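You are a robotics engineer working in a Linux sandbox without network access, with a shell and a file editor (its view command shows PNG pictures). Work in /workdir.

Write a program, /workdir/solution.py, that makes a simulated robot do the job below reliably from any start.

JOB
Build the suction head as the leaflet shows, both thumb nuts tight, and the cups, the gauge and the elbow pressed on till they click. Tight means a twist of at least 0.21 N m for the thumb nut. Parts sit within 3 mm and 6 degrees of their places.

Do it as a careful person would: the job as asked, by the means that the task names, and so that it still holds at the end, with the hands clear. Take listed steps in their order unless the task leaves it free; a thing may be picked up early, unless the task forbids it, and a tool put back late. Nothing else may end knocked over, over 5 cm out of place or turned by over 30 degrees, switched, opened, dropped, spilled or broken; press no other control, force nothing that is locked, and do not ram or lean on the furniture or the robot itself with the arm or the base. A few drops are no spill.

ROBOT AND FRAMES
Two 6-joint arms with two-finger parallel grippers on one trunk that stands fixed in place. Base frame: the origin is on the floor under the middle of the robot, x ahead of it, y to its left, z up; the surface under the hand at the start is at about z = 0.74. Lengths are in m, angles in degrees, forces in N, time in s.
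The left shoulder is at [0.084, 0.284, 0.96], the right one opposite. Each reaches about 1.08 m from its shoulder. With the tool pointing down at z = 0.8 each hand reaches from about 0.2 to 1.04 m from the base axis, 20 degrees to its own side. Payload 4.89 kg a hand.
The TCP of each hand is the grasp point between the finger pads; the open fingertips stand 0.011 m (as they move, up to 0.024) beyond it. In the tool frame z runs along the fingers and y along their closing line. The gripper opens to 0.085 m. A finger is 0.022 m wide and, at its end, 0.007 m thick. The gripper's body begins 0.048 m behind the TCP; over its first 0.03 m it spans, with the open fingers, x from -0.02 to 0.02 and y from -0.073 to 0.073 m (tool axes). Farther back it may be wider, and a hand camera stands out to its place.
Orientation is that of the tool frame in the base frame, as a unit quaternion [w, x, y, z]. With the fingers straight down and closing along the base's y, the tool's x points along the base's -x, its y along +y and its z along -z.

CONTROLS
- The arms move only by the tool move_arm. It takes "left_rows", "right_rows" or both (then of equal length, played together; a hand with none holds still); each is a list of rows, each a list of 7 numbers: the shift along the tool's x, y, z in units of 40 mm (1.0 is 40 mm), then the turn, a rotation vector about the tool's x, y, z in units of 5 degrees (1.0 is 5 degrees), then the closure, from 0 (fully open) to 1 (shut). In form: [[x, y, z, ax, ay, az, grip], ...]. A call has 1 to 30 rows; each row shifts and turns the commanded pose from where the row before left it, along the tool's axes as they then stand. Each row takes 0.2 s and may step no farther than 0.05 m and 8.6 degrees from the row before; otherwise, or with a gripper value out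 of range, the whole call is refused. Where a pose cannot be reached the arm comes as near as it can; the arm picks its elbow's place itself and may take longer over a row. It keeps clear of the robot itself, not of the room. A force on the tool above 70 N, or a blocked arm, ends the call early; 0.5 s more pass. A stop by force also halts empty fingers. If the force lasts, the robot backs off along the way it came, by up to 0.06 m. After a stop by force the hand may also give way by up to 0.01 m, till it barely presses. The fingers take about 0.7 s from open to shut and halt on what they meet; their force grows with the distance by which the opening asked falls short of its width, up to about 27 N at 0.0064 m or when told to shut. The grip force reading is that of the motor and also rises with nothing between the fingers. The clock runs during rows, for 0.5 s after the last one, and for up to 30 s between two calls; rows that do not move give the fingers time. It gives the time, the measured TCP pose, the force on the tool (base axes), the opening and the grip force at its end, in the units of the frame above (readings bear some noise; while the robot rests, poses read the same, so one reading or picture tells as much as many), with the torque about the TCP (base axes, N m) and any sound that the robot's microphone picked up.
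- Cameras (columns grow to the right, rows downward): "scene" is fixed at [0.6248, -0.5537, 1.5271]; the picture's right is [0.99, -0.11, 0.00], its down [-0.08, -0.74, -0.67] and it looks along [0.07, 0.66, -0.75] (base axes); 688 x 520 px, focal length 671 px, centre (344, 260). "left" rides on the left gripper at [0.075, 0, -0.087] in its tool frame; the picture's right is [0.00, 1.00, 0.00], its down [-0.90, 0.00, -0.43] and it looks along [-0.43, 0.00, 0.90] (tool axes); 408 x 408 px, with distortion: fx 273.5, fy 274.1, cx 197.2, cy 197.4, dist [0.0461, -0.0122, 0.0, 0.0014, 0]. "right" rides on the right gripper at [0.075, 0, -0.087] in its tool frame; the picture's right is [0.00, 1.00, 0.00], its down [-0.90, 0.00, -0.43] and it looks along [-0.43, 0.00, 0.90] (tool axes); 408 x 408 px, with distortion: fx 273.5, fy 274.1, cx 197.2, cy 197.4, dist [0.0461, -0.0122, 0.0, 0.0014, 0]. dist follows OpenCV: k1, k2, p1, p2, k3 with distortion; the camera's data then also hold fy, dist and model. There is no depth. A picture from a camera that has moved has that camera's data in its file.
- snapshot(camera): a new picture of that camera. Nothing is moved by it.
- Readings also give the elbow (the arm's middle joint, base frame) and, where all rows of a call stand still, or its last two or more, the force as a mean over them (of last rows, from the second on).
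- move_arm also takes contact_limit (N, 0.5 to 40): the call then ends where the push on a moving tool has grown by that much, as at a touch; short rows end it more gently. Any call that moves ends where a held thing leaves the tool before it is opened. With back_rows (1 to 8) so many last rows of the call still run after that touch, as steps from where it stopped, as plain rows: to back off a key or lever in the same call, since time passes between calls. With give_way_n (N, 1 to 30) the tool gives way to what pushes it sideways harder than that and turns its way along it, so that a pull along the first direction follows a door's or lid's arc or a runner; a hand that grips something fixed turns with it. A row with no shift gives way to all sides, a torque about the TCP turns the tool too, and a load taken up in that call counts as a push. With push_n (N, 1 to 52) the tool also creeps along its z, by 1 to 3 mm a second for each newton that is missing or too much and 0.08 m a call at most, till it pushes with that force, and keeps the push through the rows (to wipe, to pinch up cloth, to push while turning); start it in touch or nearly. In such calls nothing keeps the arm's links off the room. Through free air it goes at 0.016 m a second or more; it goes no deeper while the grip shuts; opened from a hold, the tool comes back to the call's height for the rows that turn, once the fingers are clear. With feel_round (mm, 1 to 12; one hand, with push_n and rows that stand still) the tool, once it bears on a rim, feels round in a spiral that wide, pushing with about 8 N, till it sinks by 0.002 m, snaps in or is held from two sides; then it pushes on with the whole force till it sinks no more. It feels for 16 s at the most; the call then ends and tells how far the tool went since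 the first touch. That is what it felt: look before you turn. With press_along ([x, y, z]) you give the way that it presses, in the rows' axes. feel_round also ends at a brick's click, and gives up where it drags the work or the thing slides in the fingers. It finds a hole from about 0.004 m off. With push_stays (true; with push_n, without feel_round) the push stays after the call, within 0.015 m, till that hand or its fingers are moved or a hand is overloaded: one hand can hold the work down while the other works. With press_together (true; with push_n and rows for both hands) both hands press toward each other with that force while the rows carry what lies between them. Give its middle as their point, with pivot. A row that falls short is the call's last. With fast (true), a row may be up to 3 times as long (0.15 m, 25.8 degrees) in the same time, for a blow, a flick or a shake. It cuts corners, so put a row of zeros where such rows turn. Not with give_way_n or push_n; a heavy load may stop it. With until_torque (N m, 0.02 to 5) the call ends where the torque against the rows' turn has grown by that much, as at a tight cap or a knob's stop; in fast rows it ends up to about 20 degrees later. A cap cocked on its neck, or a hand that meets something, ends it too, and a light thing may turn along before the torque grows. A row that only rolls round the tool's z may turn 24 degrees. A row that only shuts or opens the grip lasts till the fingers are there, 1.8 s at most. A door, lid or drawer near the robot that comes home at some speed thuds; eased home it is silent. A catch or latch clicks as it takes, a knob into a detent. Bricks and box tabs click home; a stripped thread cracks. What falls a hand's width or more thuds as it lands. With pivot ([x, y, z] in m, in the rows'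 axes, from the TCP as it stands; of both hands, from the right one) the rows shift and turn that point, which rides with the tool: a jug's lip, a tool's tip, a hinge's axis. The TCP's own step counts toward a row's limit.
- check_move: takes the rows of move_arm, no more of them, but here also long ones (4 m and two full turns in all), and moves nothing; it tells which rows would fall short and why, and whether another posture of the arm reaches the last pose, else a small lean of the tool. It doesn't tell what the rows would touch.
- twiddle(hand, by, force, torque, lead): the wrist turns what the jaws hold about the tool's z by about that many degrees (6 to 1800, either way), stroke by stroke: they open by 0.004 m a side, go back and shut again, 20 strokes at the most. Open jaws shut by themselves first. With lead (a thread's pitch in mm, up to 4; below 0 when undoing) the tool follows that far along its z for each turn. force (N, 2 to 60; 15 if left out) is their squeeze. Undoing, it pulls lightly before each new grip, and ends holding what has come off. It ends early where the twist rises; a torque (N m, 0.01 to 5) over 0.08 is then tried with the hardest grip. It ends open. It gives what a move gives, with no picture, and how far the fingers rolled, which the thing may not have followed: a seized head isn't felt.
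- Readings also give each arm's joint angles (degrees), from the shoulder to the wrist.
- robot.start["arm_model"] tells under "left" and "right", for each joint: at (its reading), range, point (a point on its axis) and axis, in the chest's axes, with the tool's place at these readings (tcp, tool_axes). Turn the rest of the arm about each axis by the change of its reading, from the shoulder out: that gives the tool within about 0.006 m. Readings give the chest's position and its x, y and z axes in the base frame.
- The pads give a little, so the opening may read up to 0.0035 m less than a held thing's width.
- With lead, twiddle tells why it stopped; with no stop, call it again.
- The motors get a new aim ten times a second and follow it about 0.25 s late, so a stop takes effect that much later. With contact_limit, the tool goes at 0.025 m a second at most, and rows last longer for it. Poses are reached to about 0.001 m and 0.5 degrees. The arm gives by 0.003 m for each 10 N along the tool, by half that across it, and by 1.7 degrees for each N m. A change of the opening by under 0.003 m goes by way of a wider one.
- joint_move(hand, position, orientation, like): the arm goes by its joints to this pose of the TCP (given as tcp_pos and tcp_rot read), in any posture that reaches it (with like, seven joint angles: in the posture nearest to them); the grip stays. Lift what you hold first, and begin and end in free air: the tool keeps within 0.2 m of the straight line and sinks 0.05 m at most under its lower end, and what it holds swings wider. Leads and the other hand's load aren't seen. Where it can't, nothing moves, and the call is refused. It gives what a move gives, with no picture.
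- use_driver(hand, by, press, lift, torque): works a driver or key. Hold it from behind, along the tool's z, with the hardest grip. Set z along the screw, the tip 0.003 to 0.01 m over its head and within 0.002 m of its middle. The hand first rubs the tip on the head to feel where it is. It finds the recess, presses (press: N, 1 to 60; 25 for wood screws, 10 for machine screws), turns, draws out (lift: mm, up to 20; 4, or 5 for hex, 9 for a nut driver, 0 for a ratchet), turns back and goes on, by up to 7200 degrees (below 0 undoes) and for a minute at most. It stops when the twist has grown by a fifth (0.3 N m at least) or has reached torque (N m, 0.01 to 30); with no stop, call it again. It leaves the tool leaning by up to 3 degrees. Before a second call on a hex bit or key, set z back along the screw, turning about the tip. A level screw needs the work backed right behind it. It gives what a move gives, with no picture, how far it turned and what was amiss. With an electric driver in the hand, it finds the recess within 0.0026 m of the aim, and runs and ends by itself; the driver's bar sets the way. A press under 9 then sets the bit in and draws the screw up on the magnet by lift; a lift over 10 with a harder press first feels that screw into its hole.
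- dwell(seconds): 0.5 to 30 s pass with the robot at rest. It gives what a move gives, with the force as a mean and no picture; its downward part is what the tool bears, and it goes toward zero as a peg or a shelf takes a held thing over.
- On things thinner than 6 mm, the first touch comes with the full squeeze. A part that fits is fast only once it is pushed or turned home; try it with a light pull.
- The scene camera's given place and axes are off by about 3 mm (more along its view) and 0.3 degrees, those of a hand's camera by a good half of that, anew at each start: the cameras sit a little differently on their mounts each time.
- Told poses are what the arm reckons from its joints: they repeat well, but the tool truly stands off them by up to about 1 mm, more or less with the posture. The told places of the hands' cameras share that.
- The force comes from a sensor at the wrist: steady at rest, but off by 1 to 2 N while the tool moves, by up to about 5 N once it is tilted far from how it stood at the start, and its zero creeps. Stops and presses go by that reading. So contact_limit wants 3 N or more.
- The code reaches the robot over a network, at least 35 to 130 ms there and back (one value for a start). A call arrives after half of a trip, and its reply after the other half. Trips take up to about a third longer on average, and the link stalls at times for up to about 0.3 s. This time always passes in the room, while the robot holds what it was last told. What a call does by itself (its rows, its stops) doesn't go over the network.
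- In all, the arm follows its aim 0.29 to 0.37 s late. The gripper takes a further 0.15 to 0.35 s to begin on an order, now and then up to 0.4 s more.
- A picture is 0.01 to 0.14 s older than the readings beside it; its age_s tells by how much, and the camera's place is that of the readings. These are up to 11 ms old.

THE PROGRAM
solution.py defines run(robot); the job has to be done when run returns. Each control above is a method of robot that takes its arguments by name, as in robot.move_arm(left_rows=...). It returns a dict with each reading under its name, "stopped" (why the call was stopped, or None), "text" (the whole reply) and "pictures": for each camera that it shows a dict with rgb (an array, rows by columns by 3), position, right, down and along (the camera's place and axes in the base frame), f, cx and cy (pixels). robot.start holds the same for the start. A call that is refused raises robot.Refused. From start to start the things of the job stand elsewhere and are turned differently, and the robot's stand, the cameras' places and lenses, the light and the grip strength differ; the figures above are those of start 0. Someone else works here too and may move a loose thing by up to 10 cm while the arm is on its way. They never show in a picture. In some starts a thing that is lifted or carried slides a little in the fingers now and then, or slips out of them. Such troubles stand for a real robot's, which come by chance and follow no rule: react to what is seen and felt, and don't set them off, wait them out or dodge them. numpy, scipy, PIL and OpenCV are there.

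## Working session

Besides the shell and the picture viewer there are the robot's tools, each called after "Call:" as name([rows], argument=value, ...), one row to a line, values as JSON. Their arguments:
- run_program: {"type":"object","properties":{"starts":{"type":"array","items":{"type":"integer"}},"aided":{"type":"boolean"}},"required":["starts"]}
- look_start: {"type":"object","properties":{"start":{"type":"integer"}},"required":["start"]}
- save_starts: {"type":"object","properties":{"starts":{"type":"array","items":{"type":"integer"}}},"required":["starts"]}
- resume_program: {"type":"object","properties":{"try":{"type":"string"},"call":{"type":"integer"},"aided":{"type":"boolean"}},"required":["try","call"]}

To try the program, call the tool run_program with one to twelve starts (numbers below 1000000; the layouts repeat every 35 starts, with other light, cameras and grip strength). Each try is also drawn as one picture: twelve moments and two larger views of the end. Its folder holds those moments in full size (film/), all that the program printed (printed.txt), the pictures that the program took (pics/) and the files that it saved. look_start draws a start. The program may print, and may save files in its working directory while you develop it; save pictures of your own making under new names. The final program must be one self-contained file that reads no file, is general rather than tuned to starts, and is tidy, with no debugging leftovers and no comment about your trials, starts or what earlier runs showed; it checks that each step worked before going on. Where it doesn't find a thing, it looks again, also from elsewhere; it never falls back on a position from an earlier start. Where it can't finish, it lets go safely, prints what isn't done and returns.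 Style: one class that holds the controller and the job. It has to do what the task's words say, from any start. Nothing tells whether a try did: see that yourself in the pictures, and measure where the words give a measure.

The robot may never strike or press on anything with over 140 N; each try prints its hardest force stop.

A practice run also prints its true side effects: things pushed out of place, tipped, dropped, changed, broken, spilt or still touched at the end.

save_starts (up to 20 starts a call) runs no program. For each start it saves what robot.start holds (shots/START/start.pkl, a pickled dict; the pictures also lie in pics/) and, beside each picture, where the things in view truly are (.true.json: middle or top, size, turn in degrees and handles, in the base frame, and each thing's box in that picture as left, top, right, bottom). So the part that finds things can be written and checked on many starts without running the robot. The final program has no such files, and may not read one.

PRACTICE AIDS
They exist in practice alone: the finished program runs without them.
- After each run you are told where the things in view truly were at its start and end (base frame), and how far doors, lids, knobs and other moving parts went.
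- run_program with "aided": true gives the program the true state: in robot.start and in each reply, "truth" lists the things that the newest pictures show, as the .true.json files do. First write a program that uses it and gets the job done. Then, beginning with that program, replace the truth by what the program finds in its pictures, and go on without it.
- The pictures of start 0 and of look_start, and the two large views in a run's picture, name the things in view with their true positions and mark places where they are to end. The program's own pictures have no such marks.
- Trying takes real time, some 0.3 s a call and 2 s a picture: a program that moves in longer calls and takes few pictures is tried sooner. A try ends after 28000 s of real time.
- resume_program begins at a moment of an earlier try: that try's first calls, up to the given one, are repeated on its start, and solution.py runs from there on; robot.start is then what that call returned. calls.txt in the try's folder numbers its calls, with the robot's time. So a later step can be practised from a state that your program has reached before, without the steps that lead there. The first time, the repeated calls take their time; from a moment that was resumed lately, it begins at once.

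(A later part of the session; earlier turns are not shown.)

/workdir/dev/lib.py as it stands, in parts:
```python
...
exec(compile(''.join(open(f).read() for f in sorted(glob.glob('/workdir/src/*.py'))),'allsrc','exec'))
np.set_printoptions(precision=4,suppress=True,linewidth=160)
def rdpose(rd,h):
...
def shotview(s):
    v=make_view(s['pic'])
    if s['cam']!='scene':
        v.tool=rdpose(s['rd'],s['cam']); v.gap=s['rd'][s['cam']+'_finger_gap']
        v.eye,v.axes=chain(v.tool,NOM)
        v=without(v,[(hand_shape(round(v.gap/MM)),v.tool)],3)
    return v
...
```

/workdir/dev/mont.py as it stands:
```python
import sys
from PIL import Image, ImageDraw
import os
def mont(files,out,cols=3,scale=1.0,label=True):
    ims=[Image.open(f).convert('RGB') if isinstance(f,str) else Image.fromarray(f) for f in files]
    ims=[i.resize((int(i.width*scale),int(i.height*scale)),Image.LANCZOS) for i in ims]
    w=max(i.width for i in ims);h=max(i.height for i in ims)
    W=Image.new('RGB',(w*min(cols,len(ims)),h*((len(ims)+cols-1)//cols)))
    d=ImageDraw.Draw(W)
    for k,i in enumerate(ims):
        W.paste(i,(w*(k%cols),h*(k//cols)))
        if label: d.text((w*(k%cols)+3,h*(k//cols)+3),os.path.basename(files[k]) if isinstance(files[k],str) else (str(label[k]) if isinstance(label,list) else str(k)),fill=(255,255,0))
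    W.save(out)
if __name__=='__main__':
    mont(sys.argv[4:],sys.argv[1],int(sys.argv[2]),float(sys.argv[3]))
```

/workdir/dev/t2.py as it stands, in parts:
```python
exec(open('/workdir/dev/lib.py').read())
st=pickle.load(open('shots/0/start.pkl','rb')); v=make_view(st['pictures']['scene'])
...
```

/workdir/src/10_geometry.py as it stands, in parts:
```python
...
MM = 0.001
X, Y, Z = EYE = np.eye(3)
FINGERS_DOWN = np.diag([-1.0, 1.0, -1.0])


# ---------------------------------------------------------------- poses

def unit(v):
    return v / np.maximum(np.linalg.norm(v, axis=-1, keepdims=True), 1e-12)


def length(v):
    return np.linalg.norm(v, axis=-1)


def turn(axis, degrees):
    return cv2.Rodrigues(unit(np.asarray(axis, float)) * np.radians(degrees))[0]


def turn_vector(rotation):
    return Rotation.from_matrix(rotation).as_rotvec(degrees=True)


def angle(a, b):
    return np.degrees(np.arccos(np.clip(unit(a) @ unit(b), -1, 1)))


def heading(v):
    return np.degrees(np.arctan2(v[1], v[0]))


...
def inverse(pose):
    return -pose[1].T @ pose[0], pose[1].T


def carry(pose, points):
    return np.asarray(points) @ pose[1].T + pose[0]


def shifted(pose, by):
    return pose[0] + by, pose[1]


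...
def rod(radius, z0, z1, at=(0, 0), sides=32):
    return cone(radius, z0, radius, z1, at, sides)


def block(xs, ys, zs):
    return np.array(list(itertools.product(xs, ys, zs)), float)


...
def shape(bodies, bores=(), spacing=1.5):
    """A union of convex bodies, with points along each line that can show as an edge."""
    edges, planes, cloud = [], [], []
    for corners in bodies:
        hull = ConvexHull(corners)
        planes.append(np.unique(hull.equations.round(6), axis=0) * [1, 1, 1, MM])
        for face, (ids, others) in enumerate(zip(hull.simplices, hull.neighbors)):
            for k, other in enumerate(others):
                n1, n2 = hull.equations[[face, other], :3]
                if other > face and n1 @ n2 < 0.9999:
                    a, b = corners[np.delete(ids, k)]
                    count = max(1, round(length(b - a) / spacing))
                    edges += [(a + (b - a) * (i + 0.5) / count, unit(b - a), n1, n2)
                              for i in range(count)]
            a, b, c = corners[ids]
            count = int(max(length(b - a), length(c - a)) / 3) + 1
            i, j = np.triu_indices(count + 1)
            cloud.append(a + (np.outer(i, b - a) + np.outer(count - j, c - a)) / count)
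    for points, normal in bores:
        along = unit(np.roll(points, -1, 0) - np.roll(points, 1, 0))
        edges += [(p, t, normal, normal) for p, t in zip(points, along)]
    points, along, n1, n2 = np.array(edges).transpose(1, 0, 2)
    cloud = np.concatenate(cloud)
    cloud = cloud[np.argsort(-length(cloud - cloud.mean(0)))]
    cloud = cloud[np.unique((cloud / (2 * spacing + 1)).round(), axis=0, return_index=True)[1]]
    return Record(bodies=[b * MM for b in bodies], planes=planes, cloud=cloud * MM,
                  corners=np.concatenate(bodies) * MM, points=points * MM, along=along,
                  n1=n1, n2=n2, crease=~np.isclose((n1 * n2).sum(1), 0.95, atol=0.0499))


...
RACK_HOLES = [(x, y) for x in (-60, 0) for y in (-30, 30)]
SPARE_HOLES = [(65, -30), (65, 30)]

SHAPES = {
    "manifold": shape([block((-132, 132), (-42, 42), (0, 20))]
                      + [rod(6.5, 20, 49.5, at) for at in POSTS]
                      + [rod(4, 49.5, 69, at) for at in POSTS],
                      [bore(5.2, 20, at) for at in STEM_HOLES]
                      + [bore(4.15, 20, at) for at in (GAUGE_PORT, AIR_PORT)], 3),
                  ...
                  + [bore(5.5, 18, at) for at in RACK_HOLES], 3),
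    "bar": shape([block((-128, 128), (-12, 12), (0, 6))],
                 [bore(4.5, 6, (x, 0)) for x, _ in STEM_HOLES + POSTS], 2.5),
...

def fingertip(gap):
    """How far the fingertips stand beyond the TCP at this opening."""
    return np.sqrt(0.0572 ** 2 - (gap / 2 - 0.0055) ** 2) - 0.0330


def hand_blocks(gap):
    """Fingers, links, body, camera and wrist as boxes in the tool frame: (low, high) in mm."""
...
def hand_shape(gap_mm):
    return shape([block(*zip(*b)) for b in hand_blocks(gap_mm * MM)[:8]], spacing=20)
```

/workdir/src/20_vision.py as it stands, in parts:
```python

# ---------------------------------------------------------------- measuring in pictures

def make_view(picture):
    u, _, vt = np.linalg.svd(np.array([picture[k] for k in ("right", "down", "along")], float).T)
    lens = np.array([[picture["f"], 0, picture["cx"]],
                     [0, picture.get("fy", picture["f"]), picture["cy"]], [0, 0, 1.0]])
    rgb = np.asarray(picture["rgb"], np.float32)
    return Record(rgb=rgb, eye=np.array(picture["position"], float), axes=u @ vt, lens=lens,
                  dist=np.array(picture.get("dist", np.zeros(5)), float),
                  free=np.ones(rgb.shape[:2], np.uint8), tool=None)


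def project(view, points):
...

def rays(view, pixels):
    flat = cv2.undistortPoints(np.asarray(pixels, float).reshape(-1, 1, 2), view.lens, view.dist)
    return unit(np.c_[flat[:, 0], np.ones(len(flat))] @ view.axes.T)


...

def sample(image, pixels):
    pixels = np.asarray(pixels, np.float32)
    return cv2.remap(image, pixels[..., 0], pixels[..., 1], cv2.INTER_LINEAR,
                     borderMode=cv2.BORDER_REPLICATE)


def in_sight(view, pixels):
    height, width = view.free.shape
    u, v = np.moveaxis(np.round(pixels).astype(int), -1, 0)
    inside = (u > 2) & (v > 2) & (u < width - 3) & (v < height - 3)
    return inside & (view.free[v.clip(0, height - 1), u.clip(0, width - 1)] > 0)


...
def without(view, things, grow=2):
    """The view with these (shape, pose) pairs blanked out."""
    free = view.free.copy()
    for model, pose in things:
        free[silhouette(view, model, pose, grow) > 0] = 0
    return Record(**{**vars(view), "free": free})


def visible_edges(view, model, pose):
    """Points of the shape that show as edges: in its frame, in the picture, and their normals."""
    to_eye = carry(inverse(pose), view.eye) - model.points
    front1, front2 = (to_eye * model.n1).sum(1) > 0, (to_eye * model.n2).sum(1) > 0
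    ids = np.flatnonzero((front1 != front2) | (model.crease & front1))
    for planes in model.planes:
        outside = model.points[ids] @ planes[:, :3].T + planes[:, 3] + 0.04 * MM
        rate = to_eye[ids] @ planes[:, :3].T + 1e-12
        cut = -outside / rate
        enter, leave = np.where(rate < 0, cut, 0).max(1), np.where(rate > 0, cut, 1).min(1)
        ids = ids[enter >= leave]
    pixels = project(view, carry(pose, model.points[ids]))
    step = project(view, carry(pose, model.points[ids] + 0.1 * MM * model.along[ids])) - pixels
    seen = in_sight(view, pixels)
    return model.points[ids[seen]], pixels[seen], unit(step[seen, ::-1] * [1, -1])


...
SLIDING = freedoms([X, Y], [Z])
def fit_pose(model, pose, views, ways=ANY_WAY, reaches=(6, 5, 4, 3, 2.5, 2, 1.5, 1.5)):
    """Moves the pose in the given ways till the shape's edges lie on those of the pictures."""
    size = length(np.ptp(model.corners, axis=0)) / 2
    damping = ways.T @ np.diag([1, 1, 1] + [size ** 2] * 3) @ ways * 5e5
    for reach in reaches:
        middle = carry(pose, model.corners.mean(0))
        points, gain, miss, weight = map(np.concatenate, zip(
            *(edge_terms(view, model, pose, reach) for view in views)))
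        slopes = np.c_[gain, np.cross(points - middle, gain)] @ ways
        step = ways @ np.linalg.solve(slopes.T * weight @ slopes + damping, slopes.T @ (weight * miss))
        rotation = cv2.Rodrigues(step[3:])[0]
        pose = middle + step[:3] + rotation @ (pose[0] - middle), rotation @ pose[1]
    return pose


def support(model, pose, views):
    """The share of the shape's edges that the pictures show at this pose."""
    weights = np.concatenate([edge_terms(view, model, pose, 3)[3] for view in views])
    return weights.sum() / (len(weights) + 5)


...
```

View /workdir/v/a.png

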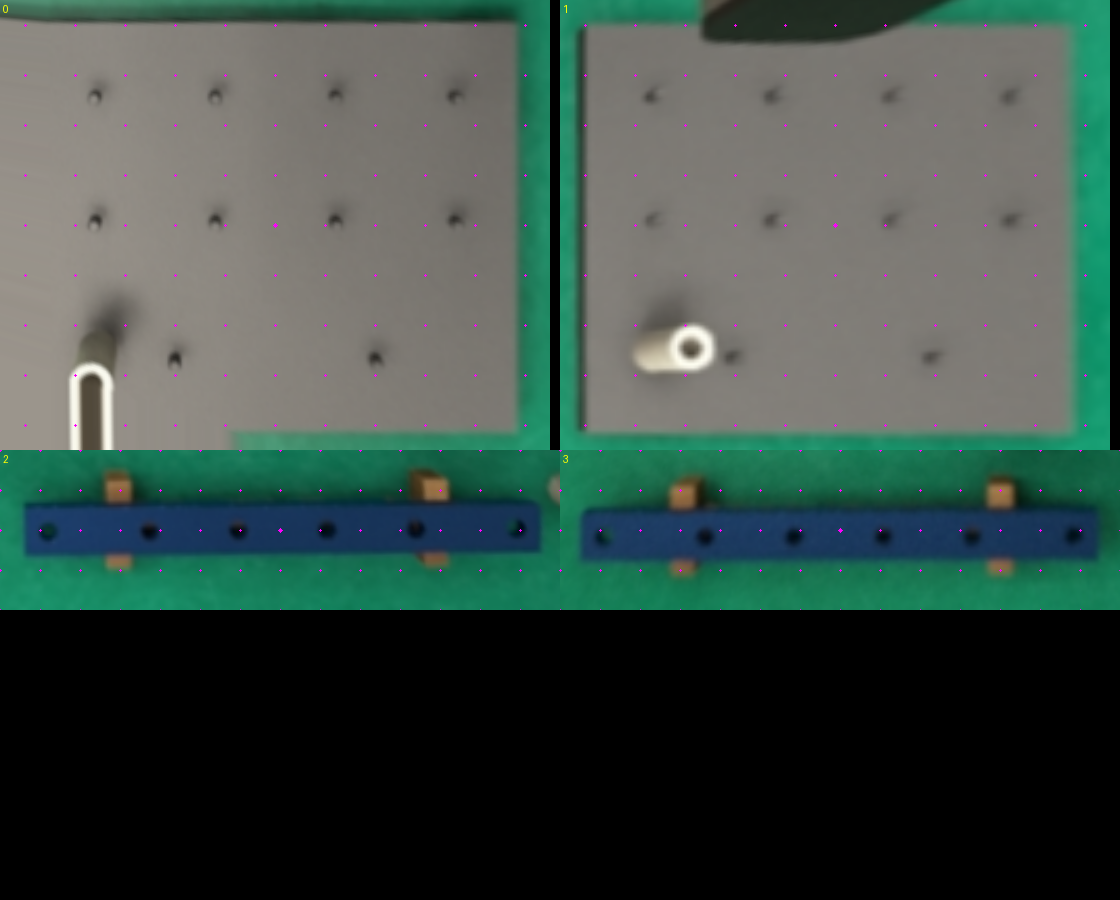

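```bash
cd /workdir && python - <<'EOF'
import re
p='src/10_geometry.py'; s=open(p).read()
s=s.replace('''FINGERS_DOWN = np.diag([-1.0, 1.0, -1.0])
''','''FINGERS_DOWN = np.diag([-1.0, 1.0, -1.0])
TABLE = 0.740
''')
s=s.replace('''SPARE_HOLES = [(65, -30), (65, 30)]
''','''SPARE_HOLES = [(65, -30), (65, 30)]
PEGS = [(x, y) for x in (-72, -24, 24, 72) for y in (2, 52)] + [(-40, -53), (40, -53)]
''')
s=s.replace('''    "bar": shape([block((-128''','''    "plate": shape([block((-98, 98), (-81, 81), (0, 8))] + [rod(2, 8, 12, at) for at in PEGS], [], 3),
    "rest": shape([block((x - 6, x + 6), ys, (0, top)) for x in (-79, 79)
                   for ys, top in (((-20, 20), 14), ((13, 26), 22))]),
    "leaflet": shape([np.r_[block((-212, 212), (0, 160), (0, 3)), block((-212, 212), [135], [267])]], [], 5),
    "bar": shape([block((-128''')
s=s.replace('''def fingertip(gap):''','''def thing_at(kind, pose):
    return Record(kind=kind, model=SHAPES[kind], pose=pose, seat=None)


def middle_of(thing):
    return carry(thing.pose, thing.model.middle)


def fingertip(gap):''')
s=s.replace('''    return Record(bodies=[b * MM for b in bodies], planes=planes, cloud=cloud * MM,
                  corners=np.concatenate(bodies) * MM, points=points * MM, along=along,
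                  n1=n1, n2=n2, crease''','''    corners = np.concatenate(bodies) * MM
    return Record(bodies=[b * MM for b in bodies], planes=planes, cloud=cloud * MM, corners=corners,
                  middle=(corners.min(0) + corners.max(0)) / 2, points=points * MM, along=along,
                  n1=n1, n2=n2, crease''')
open(p,'w').write(s)

p='src/20_vision.py'; s=open(p).read()
s=s.replace('''    return Record(rgb=rgb, eye=np.array(picture["position"], float), axes=u @ vt, lens=lens,
                  dist=np.array(picture.get("dist", np.zeros(5)), float),
                  free=np.ones(rgb.shape[:2], np.uint8), tool=None)
''','''    dist = np.array(picture.get("dist", np.zeros(5)), float)
    pixels = np.mgrid[:rgb.shape[1], :rgb.shape[0]].T.reshape(-1, 1, 2).astype(np.float32)
    flat = cv2.undistortPoints(pixels, lens, dist).reshape(*rgb.shape[:2], 2)
    return Record(rgb=rgb, eye=np.array(picture["position"], float), axes=u @ vt, lens=lens, dist=dist,
                  rays=unit(np.dstack([flat, np.ones(rgb.shape[:2], np.float32)])),
                  depth=np.full(rgb.shape[:2], 9, np.float32), ground=np.ones(rgb.shape[:2], np.uint8))
''')
a=s.index('def rays(view'); b=s.index('def sample(')
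s=s[:a]+s[b:]
a=s.index('def in_sight('); b=s.index('def visible_edges(')
s=s[:a]+'''def lookup(image, pixels):
    """The image at the nearest pixels, and zero along and beyond its border."""
    height, width = image.shape
    u, v = np.moveaxis(np.round(pixels).astype(int), -1, 0)
    inside = (u > 2) & (v > 2) & (u < width - 3) & (v < height - 3)
    return inside * image[v.clip(0, height - 1), u.clip(0, width - 1)]


def in_sight(view, points):
    return length(points - view.eye) < lookup(view.depth, project(view, points)) + 6 * MM


def silhouette(view, model, pose):
    mask = np.zeros(view.depth.shape, np.uint8)
    for body in model.bodies:
        outline = cv2.convexHull((project(view, carry(pose, body)) * 16).astype(np.int32))
        cv2.fillConvexPoly(mask, outline, 1, cv2.LINE_8, 4)
    return mask


def disc(radius):
    return cv2.getStructuringElement(cv2.MORPH_ELLIPSE, (2 * radius + 1,) * 2)


def knowing(view, things):
    """The view with these things drawn into its maps.

    depth tells how far one sees at each pixel. ground is 1 where that should be the table, a
    number of its own on the top of each board, and 0 on the rest of what is known.
    """
    depth, ground = np.full_like(view.depth, 9), np.zeros_like(view.ground)
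    for thing in things:
        eye = carry(inverse(thing.pose), view.eye)
        for body, planes in zip(thing.model.bodies, thing.model.planes):
            pixels = project(view, carry(thing.pose, body)).astype(int)
            margin = 2 + np.ptp(pixels, axis=0).max() // 4
            (u0, v0), (u1, v1) = np.maximum([pixels.min(0) - margin, pixels.max(0) + margin], 0)
            window = np.s_[v0:v1, u0:u1]
            normals = (planes[:, :3] @ thing.pose[1].T @ view.axes).astype(np.float32)
            rate = np.tensordot(normals, view.rays[window], (1, 2)) + np.float32(1e-12)
            cut = -(planes[:, :3] @ eye + planes[:, 3]).astype(np.float32)[:, None, None] / rate
            enter, leave = np.where(rate < 0, cut, 0).max(0), np.where(rate > 0, cut, 9).min(0)
            hit = (enter < leave) & (enter < depth[window])
            depth[window][hit], ground[window][hit] = enter[hit], 0
            if thing.kind in BOARDS and body is thing.model.bodies[0]:
                ground[window][hit & (enter == cut[planes[:, 2].argmax()])] = 2 + BOARDS.index(thing.kind)
    depth = cv2.erode(depth, disc(3))
    ground = np.where(depth < view.depth + 6 * MM, cv2.erode(ground, disc(2)), view.ground)
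    return Record(**{**vars(view), "depth": np.minimum(depth, view.depth),
                     "ground": np.where(depth < 9, ground, view.ground)})


'''+s[b:]
s=s.replace('''    pixels = project(view, carry(pose, model.points[ids]))
    step = project(view, carry(pose, model.points[ids] + 0.1 * MM * model.along[ids])) - pixels
    seen = in_sight(view, pixels)
    return model.points[ids[seen]], pixels[seen], unit(step[seen, ::-1] * [1, -1])''','''    ids = ids[in_sight(view, carry(pose, model.points[ids]))]
    pixels = project(view, carry(pose, model.points[ids]))
    step = project(view, carry(pose, model.points[ids] + 0.1 * MM * model.along[ids])) - pixels
    return model.points[ids], pixels, unit(step[:, ::-1] * [1, -1])''')
s=s.replace("middle = carry(pose, model.corners.mean(0))","middle = carry(pose, model.middle)")
s=s.replace('''# ---------------------------------------------------------------- measuring in pictures
''','''# ---------------------------------------------------------------- measuring in pictures

BOARDS = ["plate", "rack", "manifold", "bar"]

''')
open(p,'w').write(s)
EOF
cat > src/30_finding.py <<'EOF'

# ---------------------------------------------------------------- finding things

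def colours(view):
    """Which pixels have the colour of the table, and of each kind of thing."""
    r, g, b = np.moveaxis(view.rgb + 5, -1, 0)
    green = (g > 1.22 * r) & (g > b)
    lit = np.median(g[green]) if green.any() else 128
    orange = (r > 1.45 * g) & (r > 1.8 * b)
    brass = (r > 1.35 * b) & (g > 1.2 * b) & (r > 0.9 * g) & (r < 1.7 * g)
    blue = (b > 1.25 * g) & (b > 1.5 * r)
    dark = (np.maximum(r, g) < 0.6 * lit) & ~orange & ~blue
    pale = (r > 0.35 * lit) & (g < 1.5 * r) & (r < 1.6 * b)
    return {"table": green, "cup": orange, "stem": brass, "bar": blue, "nut": dark,
            "sleeve": pale, "gauge": pale | dark, "elbow": pale | blue}


def grid(middle, half_x, half_y, step):
    x, y = np.mgrid[-half_x:half_x + step / 2:step, -half_y:half_y + step / 2:step]
    return np.dstack([x, y, 0 * x]) + middle


def ground_height(things, points):
    """The height of the table, or of the board that lies there, under each point."""
    heights = np.full(np.shape(points)[:-1], TABLE)
    for board in (thing for thing in things if thing.kind in BOARDS):
        corner = board.model.bodies[0].max(0)
        over = (abs(carry(inverse(board.pose), points)) < corner)[..., :2].all(-1)
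        heights = np.where(over, np.maximum(heights, board.pose[0][2] + corner[2]), heights)
    return heights


def slide_search(model, pose, views, radius, step=2 * MM):
    """The level shift of the pose at which its edges meet the most contrast: (merit, pose)."""
    shifts = grid(np.zeros(3), radius, radius, step).reshape(-1, 3)
    middle, merit, count = carry(pose, model.middle), np.zeros(len(shifts)), 10
    for view in views:
        _, pixels, normals = visible_edges(view, model, pose)
        if len(pixels):
            some = np.s_[::len(pixels) // 60 + 1]
            at = pixels[some] + (project(view, middle + shifts) - project(view, middle))[:, None]
            across = normals[some] * max(1.2, 0.6 * step * view.lens[0, 0] / length(middle - view.eye))
            a, b = sample(view.rgb, at + across), sample(view.rgb, at - across)
            contrast = ((a - b) ** 2).sum(2)
            merit += (contrast / (contrast + (12 + 0.04 * (a + b).sum(2)) ** 2)).sum(1)
            count += at.shape[1]
    return merit.max() / count, shifted(pose, shifts[merit.argmax()])


def outline_guess(kind, views):
    """Where on the table a patch of the size of this large thing has bare table round it."""
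    step, body = 4 * MM, SHAPES[kind].bodies[0]
    foot = TABLE + (14 * MM if kind == "bar" else 0)
    cells = grid((0.8, 0, foot + min(body[:, 2].max(), 16 * MM) / 2), 0.46, 0.76, step)
    seen = np.array([in_sight(view, cells) for view in views])
    hits = np.array([lookup(view.colours["bar"] if kind == "bar" else ~view.colours["table"],
                            project(view, cells)) for view in views])
    filled = ((hits & seen).sum(0) > 0.7 * seen.sum(0)).astype(np.float32)
    bare = (1 - filled) * seen.any(0)
    low, high, yaws = body.min(0)[:2], body.max(0)[:2], range(0, 180, 3)
    outer_low, outer_high = low - 12 * MM, high + 12 * MM
    if kind == "leaflet":
        high[1] = outer_high[1] = 60 * MM
        yaws = range(-135, -44, 3)
    best, patch = (-1, None), grid(np.zeros(3), 0.24, 0.24, step)
    for yaw in yaws:
        local = (patch @ turn(Z, yaw))[..., :2]
        inside = ((local > low) & (local < high)).all(2)
        border = ((local > outer_low) & (local < outer_high)).all(2) & ~inside
        match = (cv2.filter2D(filled, -1, inside / inside.sum(), borderType=cv2.BORDER_CONSTANT) ** 2
                 * cv2.filter2D(bare, -1, border / border.sum(), borderType=cv2.BORDER_CONSTANT))
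        if match.max() > best[0]:
            x, y, _ = cells.reshape(-1, 3)[match.argmax()]
            best = match.max(), (np.array([x, y, foot]), turn(Z, yaw))
    return best[1] if best[0] > 0.3 else None


def nearest_views(views, point, count):
    showing = [view for view in views if in_sight(view, point + 10 * MM * np.r_[EYE, -EYE[:2]]).sum() > 1]
    return sorted(showing, key=lambda view: length(view.eye - point))[:count]


def find_large(kind, views):
    """The pose of the manifold, the rack, the plate, the bar or the leaflet, or None."""
    guess, model = outline_guess(kind, views), SHAPES[kind]
    if guess is None:
        return None
    views, found = nearest_views(views, guess[0], 6), []
    for flip in (0,) if kind in ("leaflet", "bar") else (0, 180):
        tries = [slide_search(model, (guess[0], turn(Z, flip + yaw) @ guess[1]), views, 8 * MM)
                 for yaw in np.arange(-4.5, 5, 1.5)]
        pose = fit_pose(model, max(tries, key=first)[1], views, SLIDING)
        merit = support(model, pose, views)
        if kind == "rack":
            collars = carry(pose, [(x * MM, y * MM, 23 * MM) for x, y in RACK_HOLES])
            merit += np.mean([lookup(view.colours["stem"], project(view, collars)) for view in views])
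        found.append((merit, pose))
    return max(found, key=first)[1]
EOF
cat > src/40_arms.py <<'EOF'


# ---------------------------------------------------------------- the arms

SIDES = {"left": 1, "right": -1}
SHOULDERS = {hand: np.array([0.06, 0.42 * side, 0.96]) for hand, side in SIDES.items()}
UPPER_ARM, FOREARM, WRIST_ASIDE, WRIST_LINK, WRIST_TO_TCP = 0.425, 0.392, 0.134, 0.1, 0.242
LONGEST_SPAN, ROLL_LIMIT, WIDE_OPEN = 0.811, 165, 0.085


def wrist_of(hand, position, pointing):
    """The wrist's middle, the direction of the link before it, and the normal of the arm's plane."""
    wrist = position - WRIST_TO_TCP * pointing
    x, y, _ = wrist - SHOULDERS[hand]
    swing = np.arctan2(y, x) + SIDES[hand] * np.arcsin(min(1, WRIST_ASIDE / np.hypot(x, y)))
    normal = np.array([-np.sin(swing), np.cos(swing), 0])
    return wrist, unit(np.cross(pointing, normal)), normal


def tool_pose(hand, position, pointing, roll):
    x = turn(pointing, roll) @ -wrist_of(hand, position, pointing)[1]
    return position, np.array([x, np.cross(pointing, x), pointing]).T


def posture(hand, tool):
    """The reach to spare, the roll of the last joint, and points along wrist and forearm."""
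    wrist, outward, normal = wrist_of(hand, tool[0], tool[1][:, 2])
    bend = wrist - WRIST_LINK * outward
    end = bend + SIDES[hand] * WRIST_ASIDE * normal
    span = length(end - SHOULDERS[hand])
    inward = (SHOULDERS[hand] - end) / span
    rise = np.arccos(min(1, (span ** 2 + FOREARM ** 2 - UPPER_ARM ** 2) / (2 * span * FOREARM)))
    to_elbow = turn(normal, np.degrees(rise)) @ inward
    return Record(spare=LONGEST_SPAN - span, roll=-heading(-outward @ tool[1]), inward=inward,
                  links=np.array([wrist, bend, (bend + end) / 2, end, end + 0.1 * to_elbow,
                                  end + 0.2 * to_elbow]))


def reaches(hand, tool, rise=0.0):
    """Whether the hand gets to this pose and to the one so much above it."""
    low = posture(hand, tool)
    return abs(low.roll) < ROLL_LIMIT and 0 < low.spare < 0.6 and (
        rise == 0 or posture(hand, shifted(tool, rise * Z)).spare > 0)


def way_between(hand, start, goal):
    """Poses, a row apart, from one pose to another with the last joint inside its range."""
    rolls = posture(hand, start).roll, posture(hand, goal).roll

    def pose_at(share):
        pose = tool_pose(hand, start[0] + share * (goal[0] - start[0]),
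                         unit(start[1][:, 2] + share * (goal[1][:, 2] - start[1][:, 2])),
                         rolls[0] + share * (rolls[1] - rolls[0]))
        arm = posture(hand, pose)
        return shifted(pose, max(0, -arm.spare) * arm.inward * [1, 1, 0])

    marks = [start] + [pose_at(share) for share in np.arange(1, 6) / 6] + [goal]
    count = 1 + int(6 * max(max(length(b[0] - a[0]) / 0.043, length(turn_vector(a[1].T @ b[1])) / 7.8)
                            for a, b in zip(marks, marks[1:])))
    return [pose_at(k / count) for k in range(1, count)] + [goal]


def obstacle_points(things):
    """Points on the things and in the space under them."""
    points = np.concatenate([carry(thing.pose, thing.model.cloud) for thing in things] + [np.zeros((1, 3))])
    points = np.concatenate([points - k * 12 * MM * Z for k in range(5)])
    points = points[points[:, 2] > TABLE + MM]
    points = points[np.argsort(-points[:, 2])]
    cells = (points / [2 * MM, 2 * MM, 6 * MM]).round() @ [1e8, 1e4, 1]
    return points[np.unique(cells, return_index=True)[1]]


def clearance(hand, tool, gap, points, load=None):
    """The least room (at most 30 mm) that hand, load and arm leave to the table and the points."""
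    boxes = hand_blocks(gap) * MM
    boxes[4:] += [[-2 * MM], [2 * MM]]
    if load is not None:
        boxes = np.r_[boxes, [[load.min(0), load.max(0)]]]
    lowest = (boxes * tool[1][2]).min(1).sum(1) + tool[0][2]
    if lowest.min() < TABLE + 0.9 * MM:
        return lowest.min() - TABLE - 0.9 * MM
    points = points[points[:, 2] > lowest.min() - 0.9 * MM]
    links = posture(hand, tool).links
    high = points[points[:, 2] > links[:, 2].min() - 0.1][::3]
    room = min(links[:, 2].min() - TABLE, length(high[:, None] - links).min(initial=1)) - 0.07
    local = carry(inverse(tool), points)
    local = local[((local > boxes[:, 0].min(0) - 0.03) & (local < boxes[:, 1].max(0) + 0.03)).all(1), None]
    return np.maximum(boxes[:, 0] - local, local - boxes[:, 1]).max(2).min(initial=min(room, 0.03))


def viewpoint(hand, point, spot, roll, gap, points, load=None):
    """A free pose near this roll in which the point lies at the spot, or beyond it on its ray."""
    outward = unit((point - SHOULDERS[hand]) * [1, 1, 0])
    options = itertools.product((0, 10, 20, 30, 40, 50), range(-180, 180, 20), (1, 1.2, 1.45, 1.8, 2.3))
    for lean, spin, farther in sorted(options, key=lambda o: o[0] + 0.4 * abs(o[1]) + 70 * o[2]):
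        pointing = turn(np.cross(outward, Z), lean) @ -Z
        axes = tool_pose(hand, point, pointing, roll + spin)[1]
        tool = point - axes @ (CAMERA + farther * (np.array(spot) - CAMERA)), axes
        if reaches(hand, tool) and clearance(hand, tool, gap, points, load) > 16 * MM:
            return tool
    return None
EOF
sed -i 's/^LONGEST_SPAN, ROLL_LIMIT, WIDE_OPEN = .*/&\nCAMERA = np.array([0.075, 0, -0.087])/' src/40_arms.py
python - <<'EOF'
p='/workdir/src/10_geometry.py'; s=open(p).read()
s=s.replace('''def unit(v):''','''def first(pair):
    return pair[0]


def unit(v):''')
open(p,'w').write(s)
p='/workdir/dev/lib.py'; s=open(p).read()
s=s.replace("v=without(v,[(hand_shape(round(v.gap/MM)),v.tool)],3)","v=knowing(v,[Record(kind='hand',model=hand_shape(round(v.gap/MM)),pose=v.tool)])")
s=s.replace("    return v\n","    v.colours=colours(v)\n    return v\n",1)
open(p,'w').write(s)
EOF
cat > dev/t3.py <<'EOF'
exec(open('/workdir/dev/lib.py').read())
import json
for s in (0,3,8,14,20):
    t0=time.time()
    V=[shotview(x) for x in pickle.load(open(f'runs/008_start{s}/shots.pkl','rb'))]
    T={t['name']:t for t in json.load(open(f'shots/{s}/pics/000_scene.true.json'))['things']}
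    print(s,round(time.time()-t0,1),T['vacuum manifold']['centre'],T['vacuum manifold']['yaw'],T['clamp bar']['centre'],T['clamp bar']['yaw'])
    for k in ('manifold','bar','rack','plate','leaflet'):
        t0=time.time(); p=find_large(k,V)
        print('  ',k,p[0],round(heading(p[1][:,0]),1),round(support(SHAPES[k],p,V),2),round(time.time()-t0,1))
EOF
python dev/t3.py
```

```text
0 0.4 [0.792, 0.132, 0.774] -86.0 [0.92, 0.135, 0.757] -102.0
   manifold [0.7937 0.1308 0.74  ] -86.2 0.55 1.3
   bar [0.9223 0.1337 0.754 ] 77.6 0.6 1.0
   rack [0.7726 0.3453 0.74  ] -2.0 0.59 1.1
   plate [ 0.7591 -0.184   0.74  ] -0.1 0.5 1.7
   leaflet [1.0202 0.1642 0.74  ] -83.9 0.47 0.6
3 0.5 [0.711, 0.112, 0.774] 10.0 [0.893, 0.021, 0.757] -91.0
   manifold [0.7125 0.1113 0.74  ] 9.6 0.5 1.4
   bar [0.8939 0.0202 0.754 ] 88.7 0.49 1.0
   rack [0.7264 0.3086 0.74  ] 27.9 0.6 1.2
   plate [ 0.7589 -0.2336  0.74  ] 0.2 0.51 1.7
   leaflet [1.0053 0.0787 0.74  ] -92.3 0.43 0.5
8 0.4 [0.894, 0.072, 0.774] -94.0 [0.985, 0.1, 0.757] -90.0
   manifold [0.8977 0.075  0.74  ] -93.3 0.48 1.2
   bar [0.9893 0.1034 0.754 ] 90.0 0.6 0.8
   rack [0.8525 0.4203 0.74  ] -29.9 0.56 1.0
   plate [ 0.8858 -0.1763  0.74  ] 1.7 0.46 1.4
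   leaflet [1.0482 0.2141 0.74  ] -91.0 0.5 0.6
14 0.4 [0.594, -0.107, 0.774] 94.0 [0.83, -0.095, 0.757] -87.0
   manifold [ 0.5929 -0.1065  0.74  ] 93.7 0.63 1.3
   bar [ 0.8288 -0.0952  0.754 ] 92.5 0.68 1.0
   rack [0.7746 0.1194 0.74  ] -1.7 0.72 1.1
   plate [ 0.7085 -0.3819  0.74  ] 0.1 0.57 1.5
   leaflet [ 0.9802 -0.1179  0.74  ] -107.9 0.43 0.6
20 0.4 [0.656, 0.006, 0.774] -11.0 [0.846, 0.047, 0.757] -89.0
   manifold [0.6565 0.0061 0.74  ] -10.7 0.55 1.0
   bar [0.847  0.0468 0.754 ] 90.6 0.64 0.9
   rack [0.691  0.3012 0.74  ] -30.5 0.59 1.0
   plate [ 0.6577 -0.2775  0.74  ] 6.8 0.55 1.3
   leaflet [ 0.9854 -0.0931  0.74  ] -79.4 0.46 0.5
```

```bash
cd /workdir && cat >> src/30_finding.py <<'EOF'


def unexplained(view):
    """Pixels that differ from the table or the board that should show there; shadows do not."""
    odd = np.zeros(view.ground.shape, bool)
    for number in np.unique(view.ground[view.ground > 0]):
        region = view.ground == number
        plain = region & (view.colours["table"] if number == 1 else ~view.colours["cup"])
        for _ in range(2):
            weight = plain.astype(np.float32)
            usual = cv2.blur(view.rgb * weight[..., None], (91, 91)) / (
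                cv2.blur(weight, (91, 91))[..., None] + 1e-4) + 1
            shade = (view.rgb * usual).sum(2) / (usual ** 2).sum(2)
            shade = shade.clip(0.4, 1.25) if number == 1 else shade.clip(0.85, 1.02)
            differs = length(view.rgb - shade[..., None] * usual) > 0.17 * shade * length(usual) + 5
            plain = plain & ~differs
        odd |= region & differs
    return odd


def resting_poses(kind, place, sunk):
    """Each way in which a part can lie with its thickest part over this place on the ground."""
    part, model = PARTS[kind], SHAPES[kind]
    attitudes = [turn(Y, tilt) for tilt in part.tilts]
    if kind == "elbow":
        attitudes += [turn(X, 90), turn(X, -90)]
    for attitude in attitudes:
        height = -(model.corners @ attitude[2]).min()
        if sunk and part.spigot and attitude[2, 2] > 0.99:
            height = -12 * MM
        for yaw in range(0, 360, 360 if kind != "elbow" and abs(attitude[2, 2]) > 0.99 else 20):
            axes = turn(Z, yaw) @ attitude
            yield place - axes[:, 2] * [1, 1, 0] * part.thickest * MM + height * Z, axes


def likeness(kind, pose, views):
    """How well edges, colour and the bare ground round it agree with this part in this pose."""
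    model, inside, border = SHAPES[kind], [[0] * 20], [[0] * 20]
    for view in views:
        distance = length(carry(pose, model.middle) - view.eye)
        mask, wide = silhouette(view, model, pose), round(1 / distance) + 1
        seen = (mask > 0) & (view.depth > distance - 6 * MM)
        inside.append((view.colours[kind] * np.where(view.odd | (view.ground == 0), 1, 0.3))[seen])
        rim = cv2.dilate(mask, disc(wide)) > cv2.dilate(mask, disc(2))
        border.append((view.odd & view.colours[kind])[rim & (view.ground > 0)])
    return (support(model, pose, views) * np.concatenate(inside).mean()
            * (1 - np.concatenate(border).mean()) ** 2)


def identify(place, views, sunk):
    """The part, and its pose, that best explains what lies at this place: (likeness, thing)."""
    patch = np.concatenate([grid(place + z * Z, 4 * MM, 4 * MM, 2 * MM) for z in (7 * MM, 30 * MM)])
    guesses, found = [], [(0, None)]
    for kind in PARTS.keys() - {"bar"}:
        tinted, odd = np.sum([[lookup(mask & (view.ground > 0), project(view, patch)).sum()
                               for mask in (view.odd & view.colours[kind], view.odd)] for view in views], 0)
        if tinted > 0.25 * odd:
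            tries = [slide_search(SHAPES[kind], pose, views[:3], 8 * MM)
                     for pose in resting_poses(kind, place, sunk)]
            tries.sort(key=first, reverse=True)
            guesses += [(kind, pose) for k, (_, pose) in enumerate(tries)
                        if k < 4 or (kind != "elbow" and abs(pose[1][2, 2]) > 0.99)]
    for kind, pose in guesses:
        pose = fit_pose(SHAPES[kind], pose, views, SLIDING, (4, 3, 2, 1.5))
        found.append((likeness(kind, pose, views), thing_at(kind, pose)))
    for _, thing in sorted(found[1:], key=first)[-4:]:
        pose = fit_pose(thing.model, thing.pose, views, ANY_WAY, (6, 6, 5, 5, 4, 4, 3, 3, 2, 2, 1.5))
        if -2 * MM < carry(pose, thing.model.corners)[:, 2].min() - TABLE < place[2] - TABLE + 6 * MM:
            found.append((0.88 * likeness(thing.kind, pose, views), thing_at(thing.kind, pose)))
    return max(found, key=first)


def find_parts(views, things, middle, half_x, half_y):
    """The small parts in this area that are not yet among the things."""
    views = [knowing(view, things) for view in views]
    for view in views:
        view.odd = unexplained(view)

    def taken_up(points):
        pixels = [project(view, points) for view in views]
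        seen = np.array([lookup(view.ground, at) > 0 for view, at in zip(views, pixels)])
        odd = np.array([lookup(view.odd, at) for view, at in zip(views, pixels)])
        return (odd & seen).sum(0) > 0.7 * seen.sum(0), seen.any(0)

    cells, places, found = grid(middle, half_x + 0.03, half_y + 0.03, 2 * MM), [], []
    cells[..., 2] = ground_height(things, cells)
    wanted = (abs(cells - middle)[..., :2] < (half_x, half_y)).all(2)
    for height, least in ((7 * MM, 1.3), (30 * MM, 5.5)):
        filled, seen = taken_up(cells + height * Z)
        off_table = cv2.dilate(cv2.erode(np.uint8(filled | ~seen), disc(18)), disc(19))
        size = cv2.distanceTransform(np.uint8(filled > off_table), cv2.DIST_L2, 5)
        size = cv2.GaussianBlur(size, (0, 0), 1) * 0.5 + size * 0.5
        peaks = wanted & (size >= least) & (size > cv2.dilate(size, disc(1)) - 0.5)
        places += [(s, p, height) for s, p in zip(size[peaks], cells[peaks])]
    tried = [np.zeros(3)]
    for _, place, height in sorted(places, key=first, reverse=True):
        if length(np.array(tried) - place).min() > 10 * MM and taken_up(place + height * Z)[0]:
            tried.append(place)
            near = nearest_views(views, place + 10 * MM * Z, 4)
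            merit, thing = identify(place, near, place[2] > TABLE + 15 * MM) if near else (0, None)
            if merit > 0.2:
                thing.merit = merit
                found.append(thing)
                views = [knowing(view, [thing]) for view in views]
    return found
EOF
python - <<'EOF'
p='/workdir/src/10_geometry.py'; s=open(p).read()
s=s.replace('''

def thing_at(''','''
# tilts: how it can lie. The rest are mm above its foot: where it is thickest, the band on which
# the fingers bear, how low a fingertip should and may come, and how far it slides to its seat.
PARTS = {kind: Record(tilts=tilts, thickest=thickest, band=band, tip=tip, lowest=lowest, slide=slide,
                      spigot=kind in ("stem", "gauge", "elbow"))
         for kind, tilts, thickest, band, tip, lowest, slide in [
             ("stem", (0, 95), 15, (40, 63), 45, 30, 12),
             ("sleeve", (0, 90), 12, (0, 24), 8, 2, 56),
             ("bar", (0,), 3, (0, 6), -4, -12, 32),
             ("nut", (0, 90, 180), 9, (4, 15), 4.5, 2, 13),
             ("cup", (0, 68, 99, 180), 15, (20, 24), 9, 4, 10),
             ("gauge", (0, 54, 90, 180), 31, (23, 39), 22, 15, 12),
             ("elbow", (0, 48, -90, 180), 25, (20, 33), 19, 14.5, 12)]}


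def thing_at(''')
open(p,'w').write(s)
EOF
cat > dev/t4.py <<'EOF'
exec(open('/workdir/dev/lib.py').read())
import json
NAME={'brass stem':'stem','nylon sleeve':'sleeve','suction cup':'cup','thumb nut':'nut'}
_id=identify; calls=[]
def identify(*a):
    r=_id(*a); calls.append((a[0],r)); return r
for s in map(int,sys.argv[1:]):
    S=pickle.load(open(f'runs/008_start{s}/shots.pkl','rb')); V=[shotview(x) for x in S]
    T=json.load(open(f'shots/{s}/pics/000_scene.true.json'))['things']
    m=find_large('manifold',V); tm=np.array(T[0]['centre'])
    for k in (0,1):
        d=fit_pose(SHAPES['manifold'],m,V[k::2],LEVEL)[0]-[tm[0],tm[1],0.7403]
        for v in V[k::2]: v.eye=v.eye-d
    things=[thing_at(k,find_large(k,V)) for k in ('manifold','bar','rack','plate','leaflet')]
    things.append(thing_at('rest',shifted(things[1].pose,-0.014*Z)))
    t0=time.time(); calls.clear()
    F=find_parts(V,things,np.array([0.77,0,0]),0.4,0.7)
    print('start',s,'time',round(time.time()-t0,1),'tried',len(calls),'rejected',[round(r[0],2) for p,r in calls if 0.05<r[0]<=0.2])
    out=[]
    for t in T:
        if t['name'] in NAME:
            f=min(F,key=lambda f:length(middle_of(f)-t['centre'])); d=length(middle_of(f)-t['centre'])/MM; tilt=angle(f.pose[1][:,2],Z)
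            if d>15: out.append(f"MISSED {t['name']} {t['centre']}"); continue
            F=[x for x in F if x is not f]
            out.append(f"{f.kind}:{f.merit:.2f}"+(f"[{t['name']} d{d:.0f} tilt {tilt:.0f}/{t['tilt']}]" if f.kind!=NAME[t['name']] or d>3 or abs(tilt-t['tilt'])>8 else ''))
    print('  ',' '.join(out)); print('   rest:',[(f.kind,round(f.merit,2),round(angle(f.pose[1][:,2],Z)),*f.pose[0].round(3).tolist()[:2]) for f in F])
EOF
sed -i 's/^np.set_printoptions(/np.set_printoptions(legacy="1.25",/' dev/lib.py; python dev/t4.py 0 3 8
```

```text
start 0 time 54.5 tried 63 rejected [0.09, 0.08, 0.09, 0.07, 0.09, 0.05, 0.1, 0.14, 0.05, 0.09, 0.06, 0.05, 0.08, 0.06, 0.08, 0.1, 0.06, 0.06, 0.07, 0.1, 0.08, 0.1, 0.1, 0.09, 0.15, 0.09, 0.08, 0.16, 0.06, 0.14]
   stem:0.45 sleeve:0.62 stem:0.37 sleeve:0.62 stem:0.47 sleeve:0.72 stem:0.52 sleeve:0.65 cup:0.60 cup:0.52 cup:0.62 cup:0.53 nut:0.57 nut:0.34[thumb nut d5 tilt 0/46]
   rest: [('gauge', 0.56, 0, 0.755, 0.456), ('elbow', 0.47, 90, 0.913, 0.361)]
start 3 time 21.4 tried 22 rejected [0.07, 0.07, 0.05, 0.09]
   stem:0.34 sleeve:0.74 stem:0.38 MISSED nylon sleeve [0.689, -0.282, 0.76] stem:0.40 sleeve:0.70 stem:0.46 sleeve:0.63 cup:0.59 cup:0.59 cup:0.60 cup:0.51 nut:0.61 nut:0.63
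   rest: [('gauge', 0.51, 0, 0.902, 0.367), ('elbow', 0.35, 83, 0.929, 0.186), ('stem', 0.22, 95, 0.661, -0.69), ('sleeve', 0.49, 69, 0.828, 0.172)]
start 8 time 21.8 tried 21 rejected [0.09, 0.14, 0.1]
   stem:0.44 sleeve:0.63 stem:0.41 sleeve:0.61 stem:0.43 sleeve:0.71 stem:0.43 sleeve:0.55 cup:0.55 cup:0.60 cup:0.59 cup:0.66 nut:0.63 nut:0.49
   rest: [('gauge', 0.56, 0, 0.766, 0.176), ('elbow', 0.54, 90, 0.983, 0.404), ('nut', 0.22, 26, 0.736, 0.128), ('nut', 0.23, 175, 0.894, -0.219)]
```

```bash
cd /workdir && cat >> dev/t4.py <<'EOF'
if len(sys.argv)==2:
    print([(*p.round(3).tolist(),round(r[0],2)) for p,r in calls if r[0]<0.3])
    ims=[]
    for i in (1,3,7,8,10,11):
        v=knowing(V[i],things); o=unexplained(v); im=v.rgb.copy(); im[v.ground==0]*=0.3; im[v.ground==0,2]+=80; im[o]=im[o]*0.5+np.array([127,0,127]); ims.append(im.astype(np.uint8))
    mont(ims,'v/a.png',3,1.2)
EOF
python dev/t4.py 3
```

```text
start 3 time 21.0 tried 22 rejected [0.07, 0.07, 0.05, 0.09]
   stem:0.34 sleeve:0.74 stem:0.38 MISSED nylon sleeve [0.689, -0.282, 0.76] stem:0.40 sleeve:0.70 stem:0.46 sleeve:0.63 cup:0.59 cup:0.59 cup:0.60 cup:0.51 nut:0.61 nut:0.63
   rest: [('gauge', 0.51, 0, 0.902, 0.367), ('elbow', 0.35, 83, 0.929, 0.186), ('stem', 0.22, 95, 0.661, -0.69), ('sleeve', 0.49, 69, 0.828, 0.172)]
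[(0.676, -0.608, 0.74, 0.07), (0.676, -0.688, 0.74, 0.22), (0.666, -0.604, 0.74, 0.05), (0.686, -0.602, 0.74, 0.07), (0.676, -0.62, 0.74, 0.05), (0.676, -0.678, 0.74, 0.09)]
```

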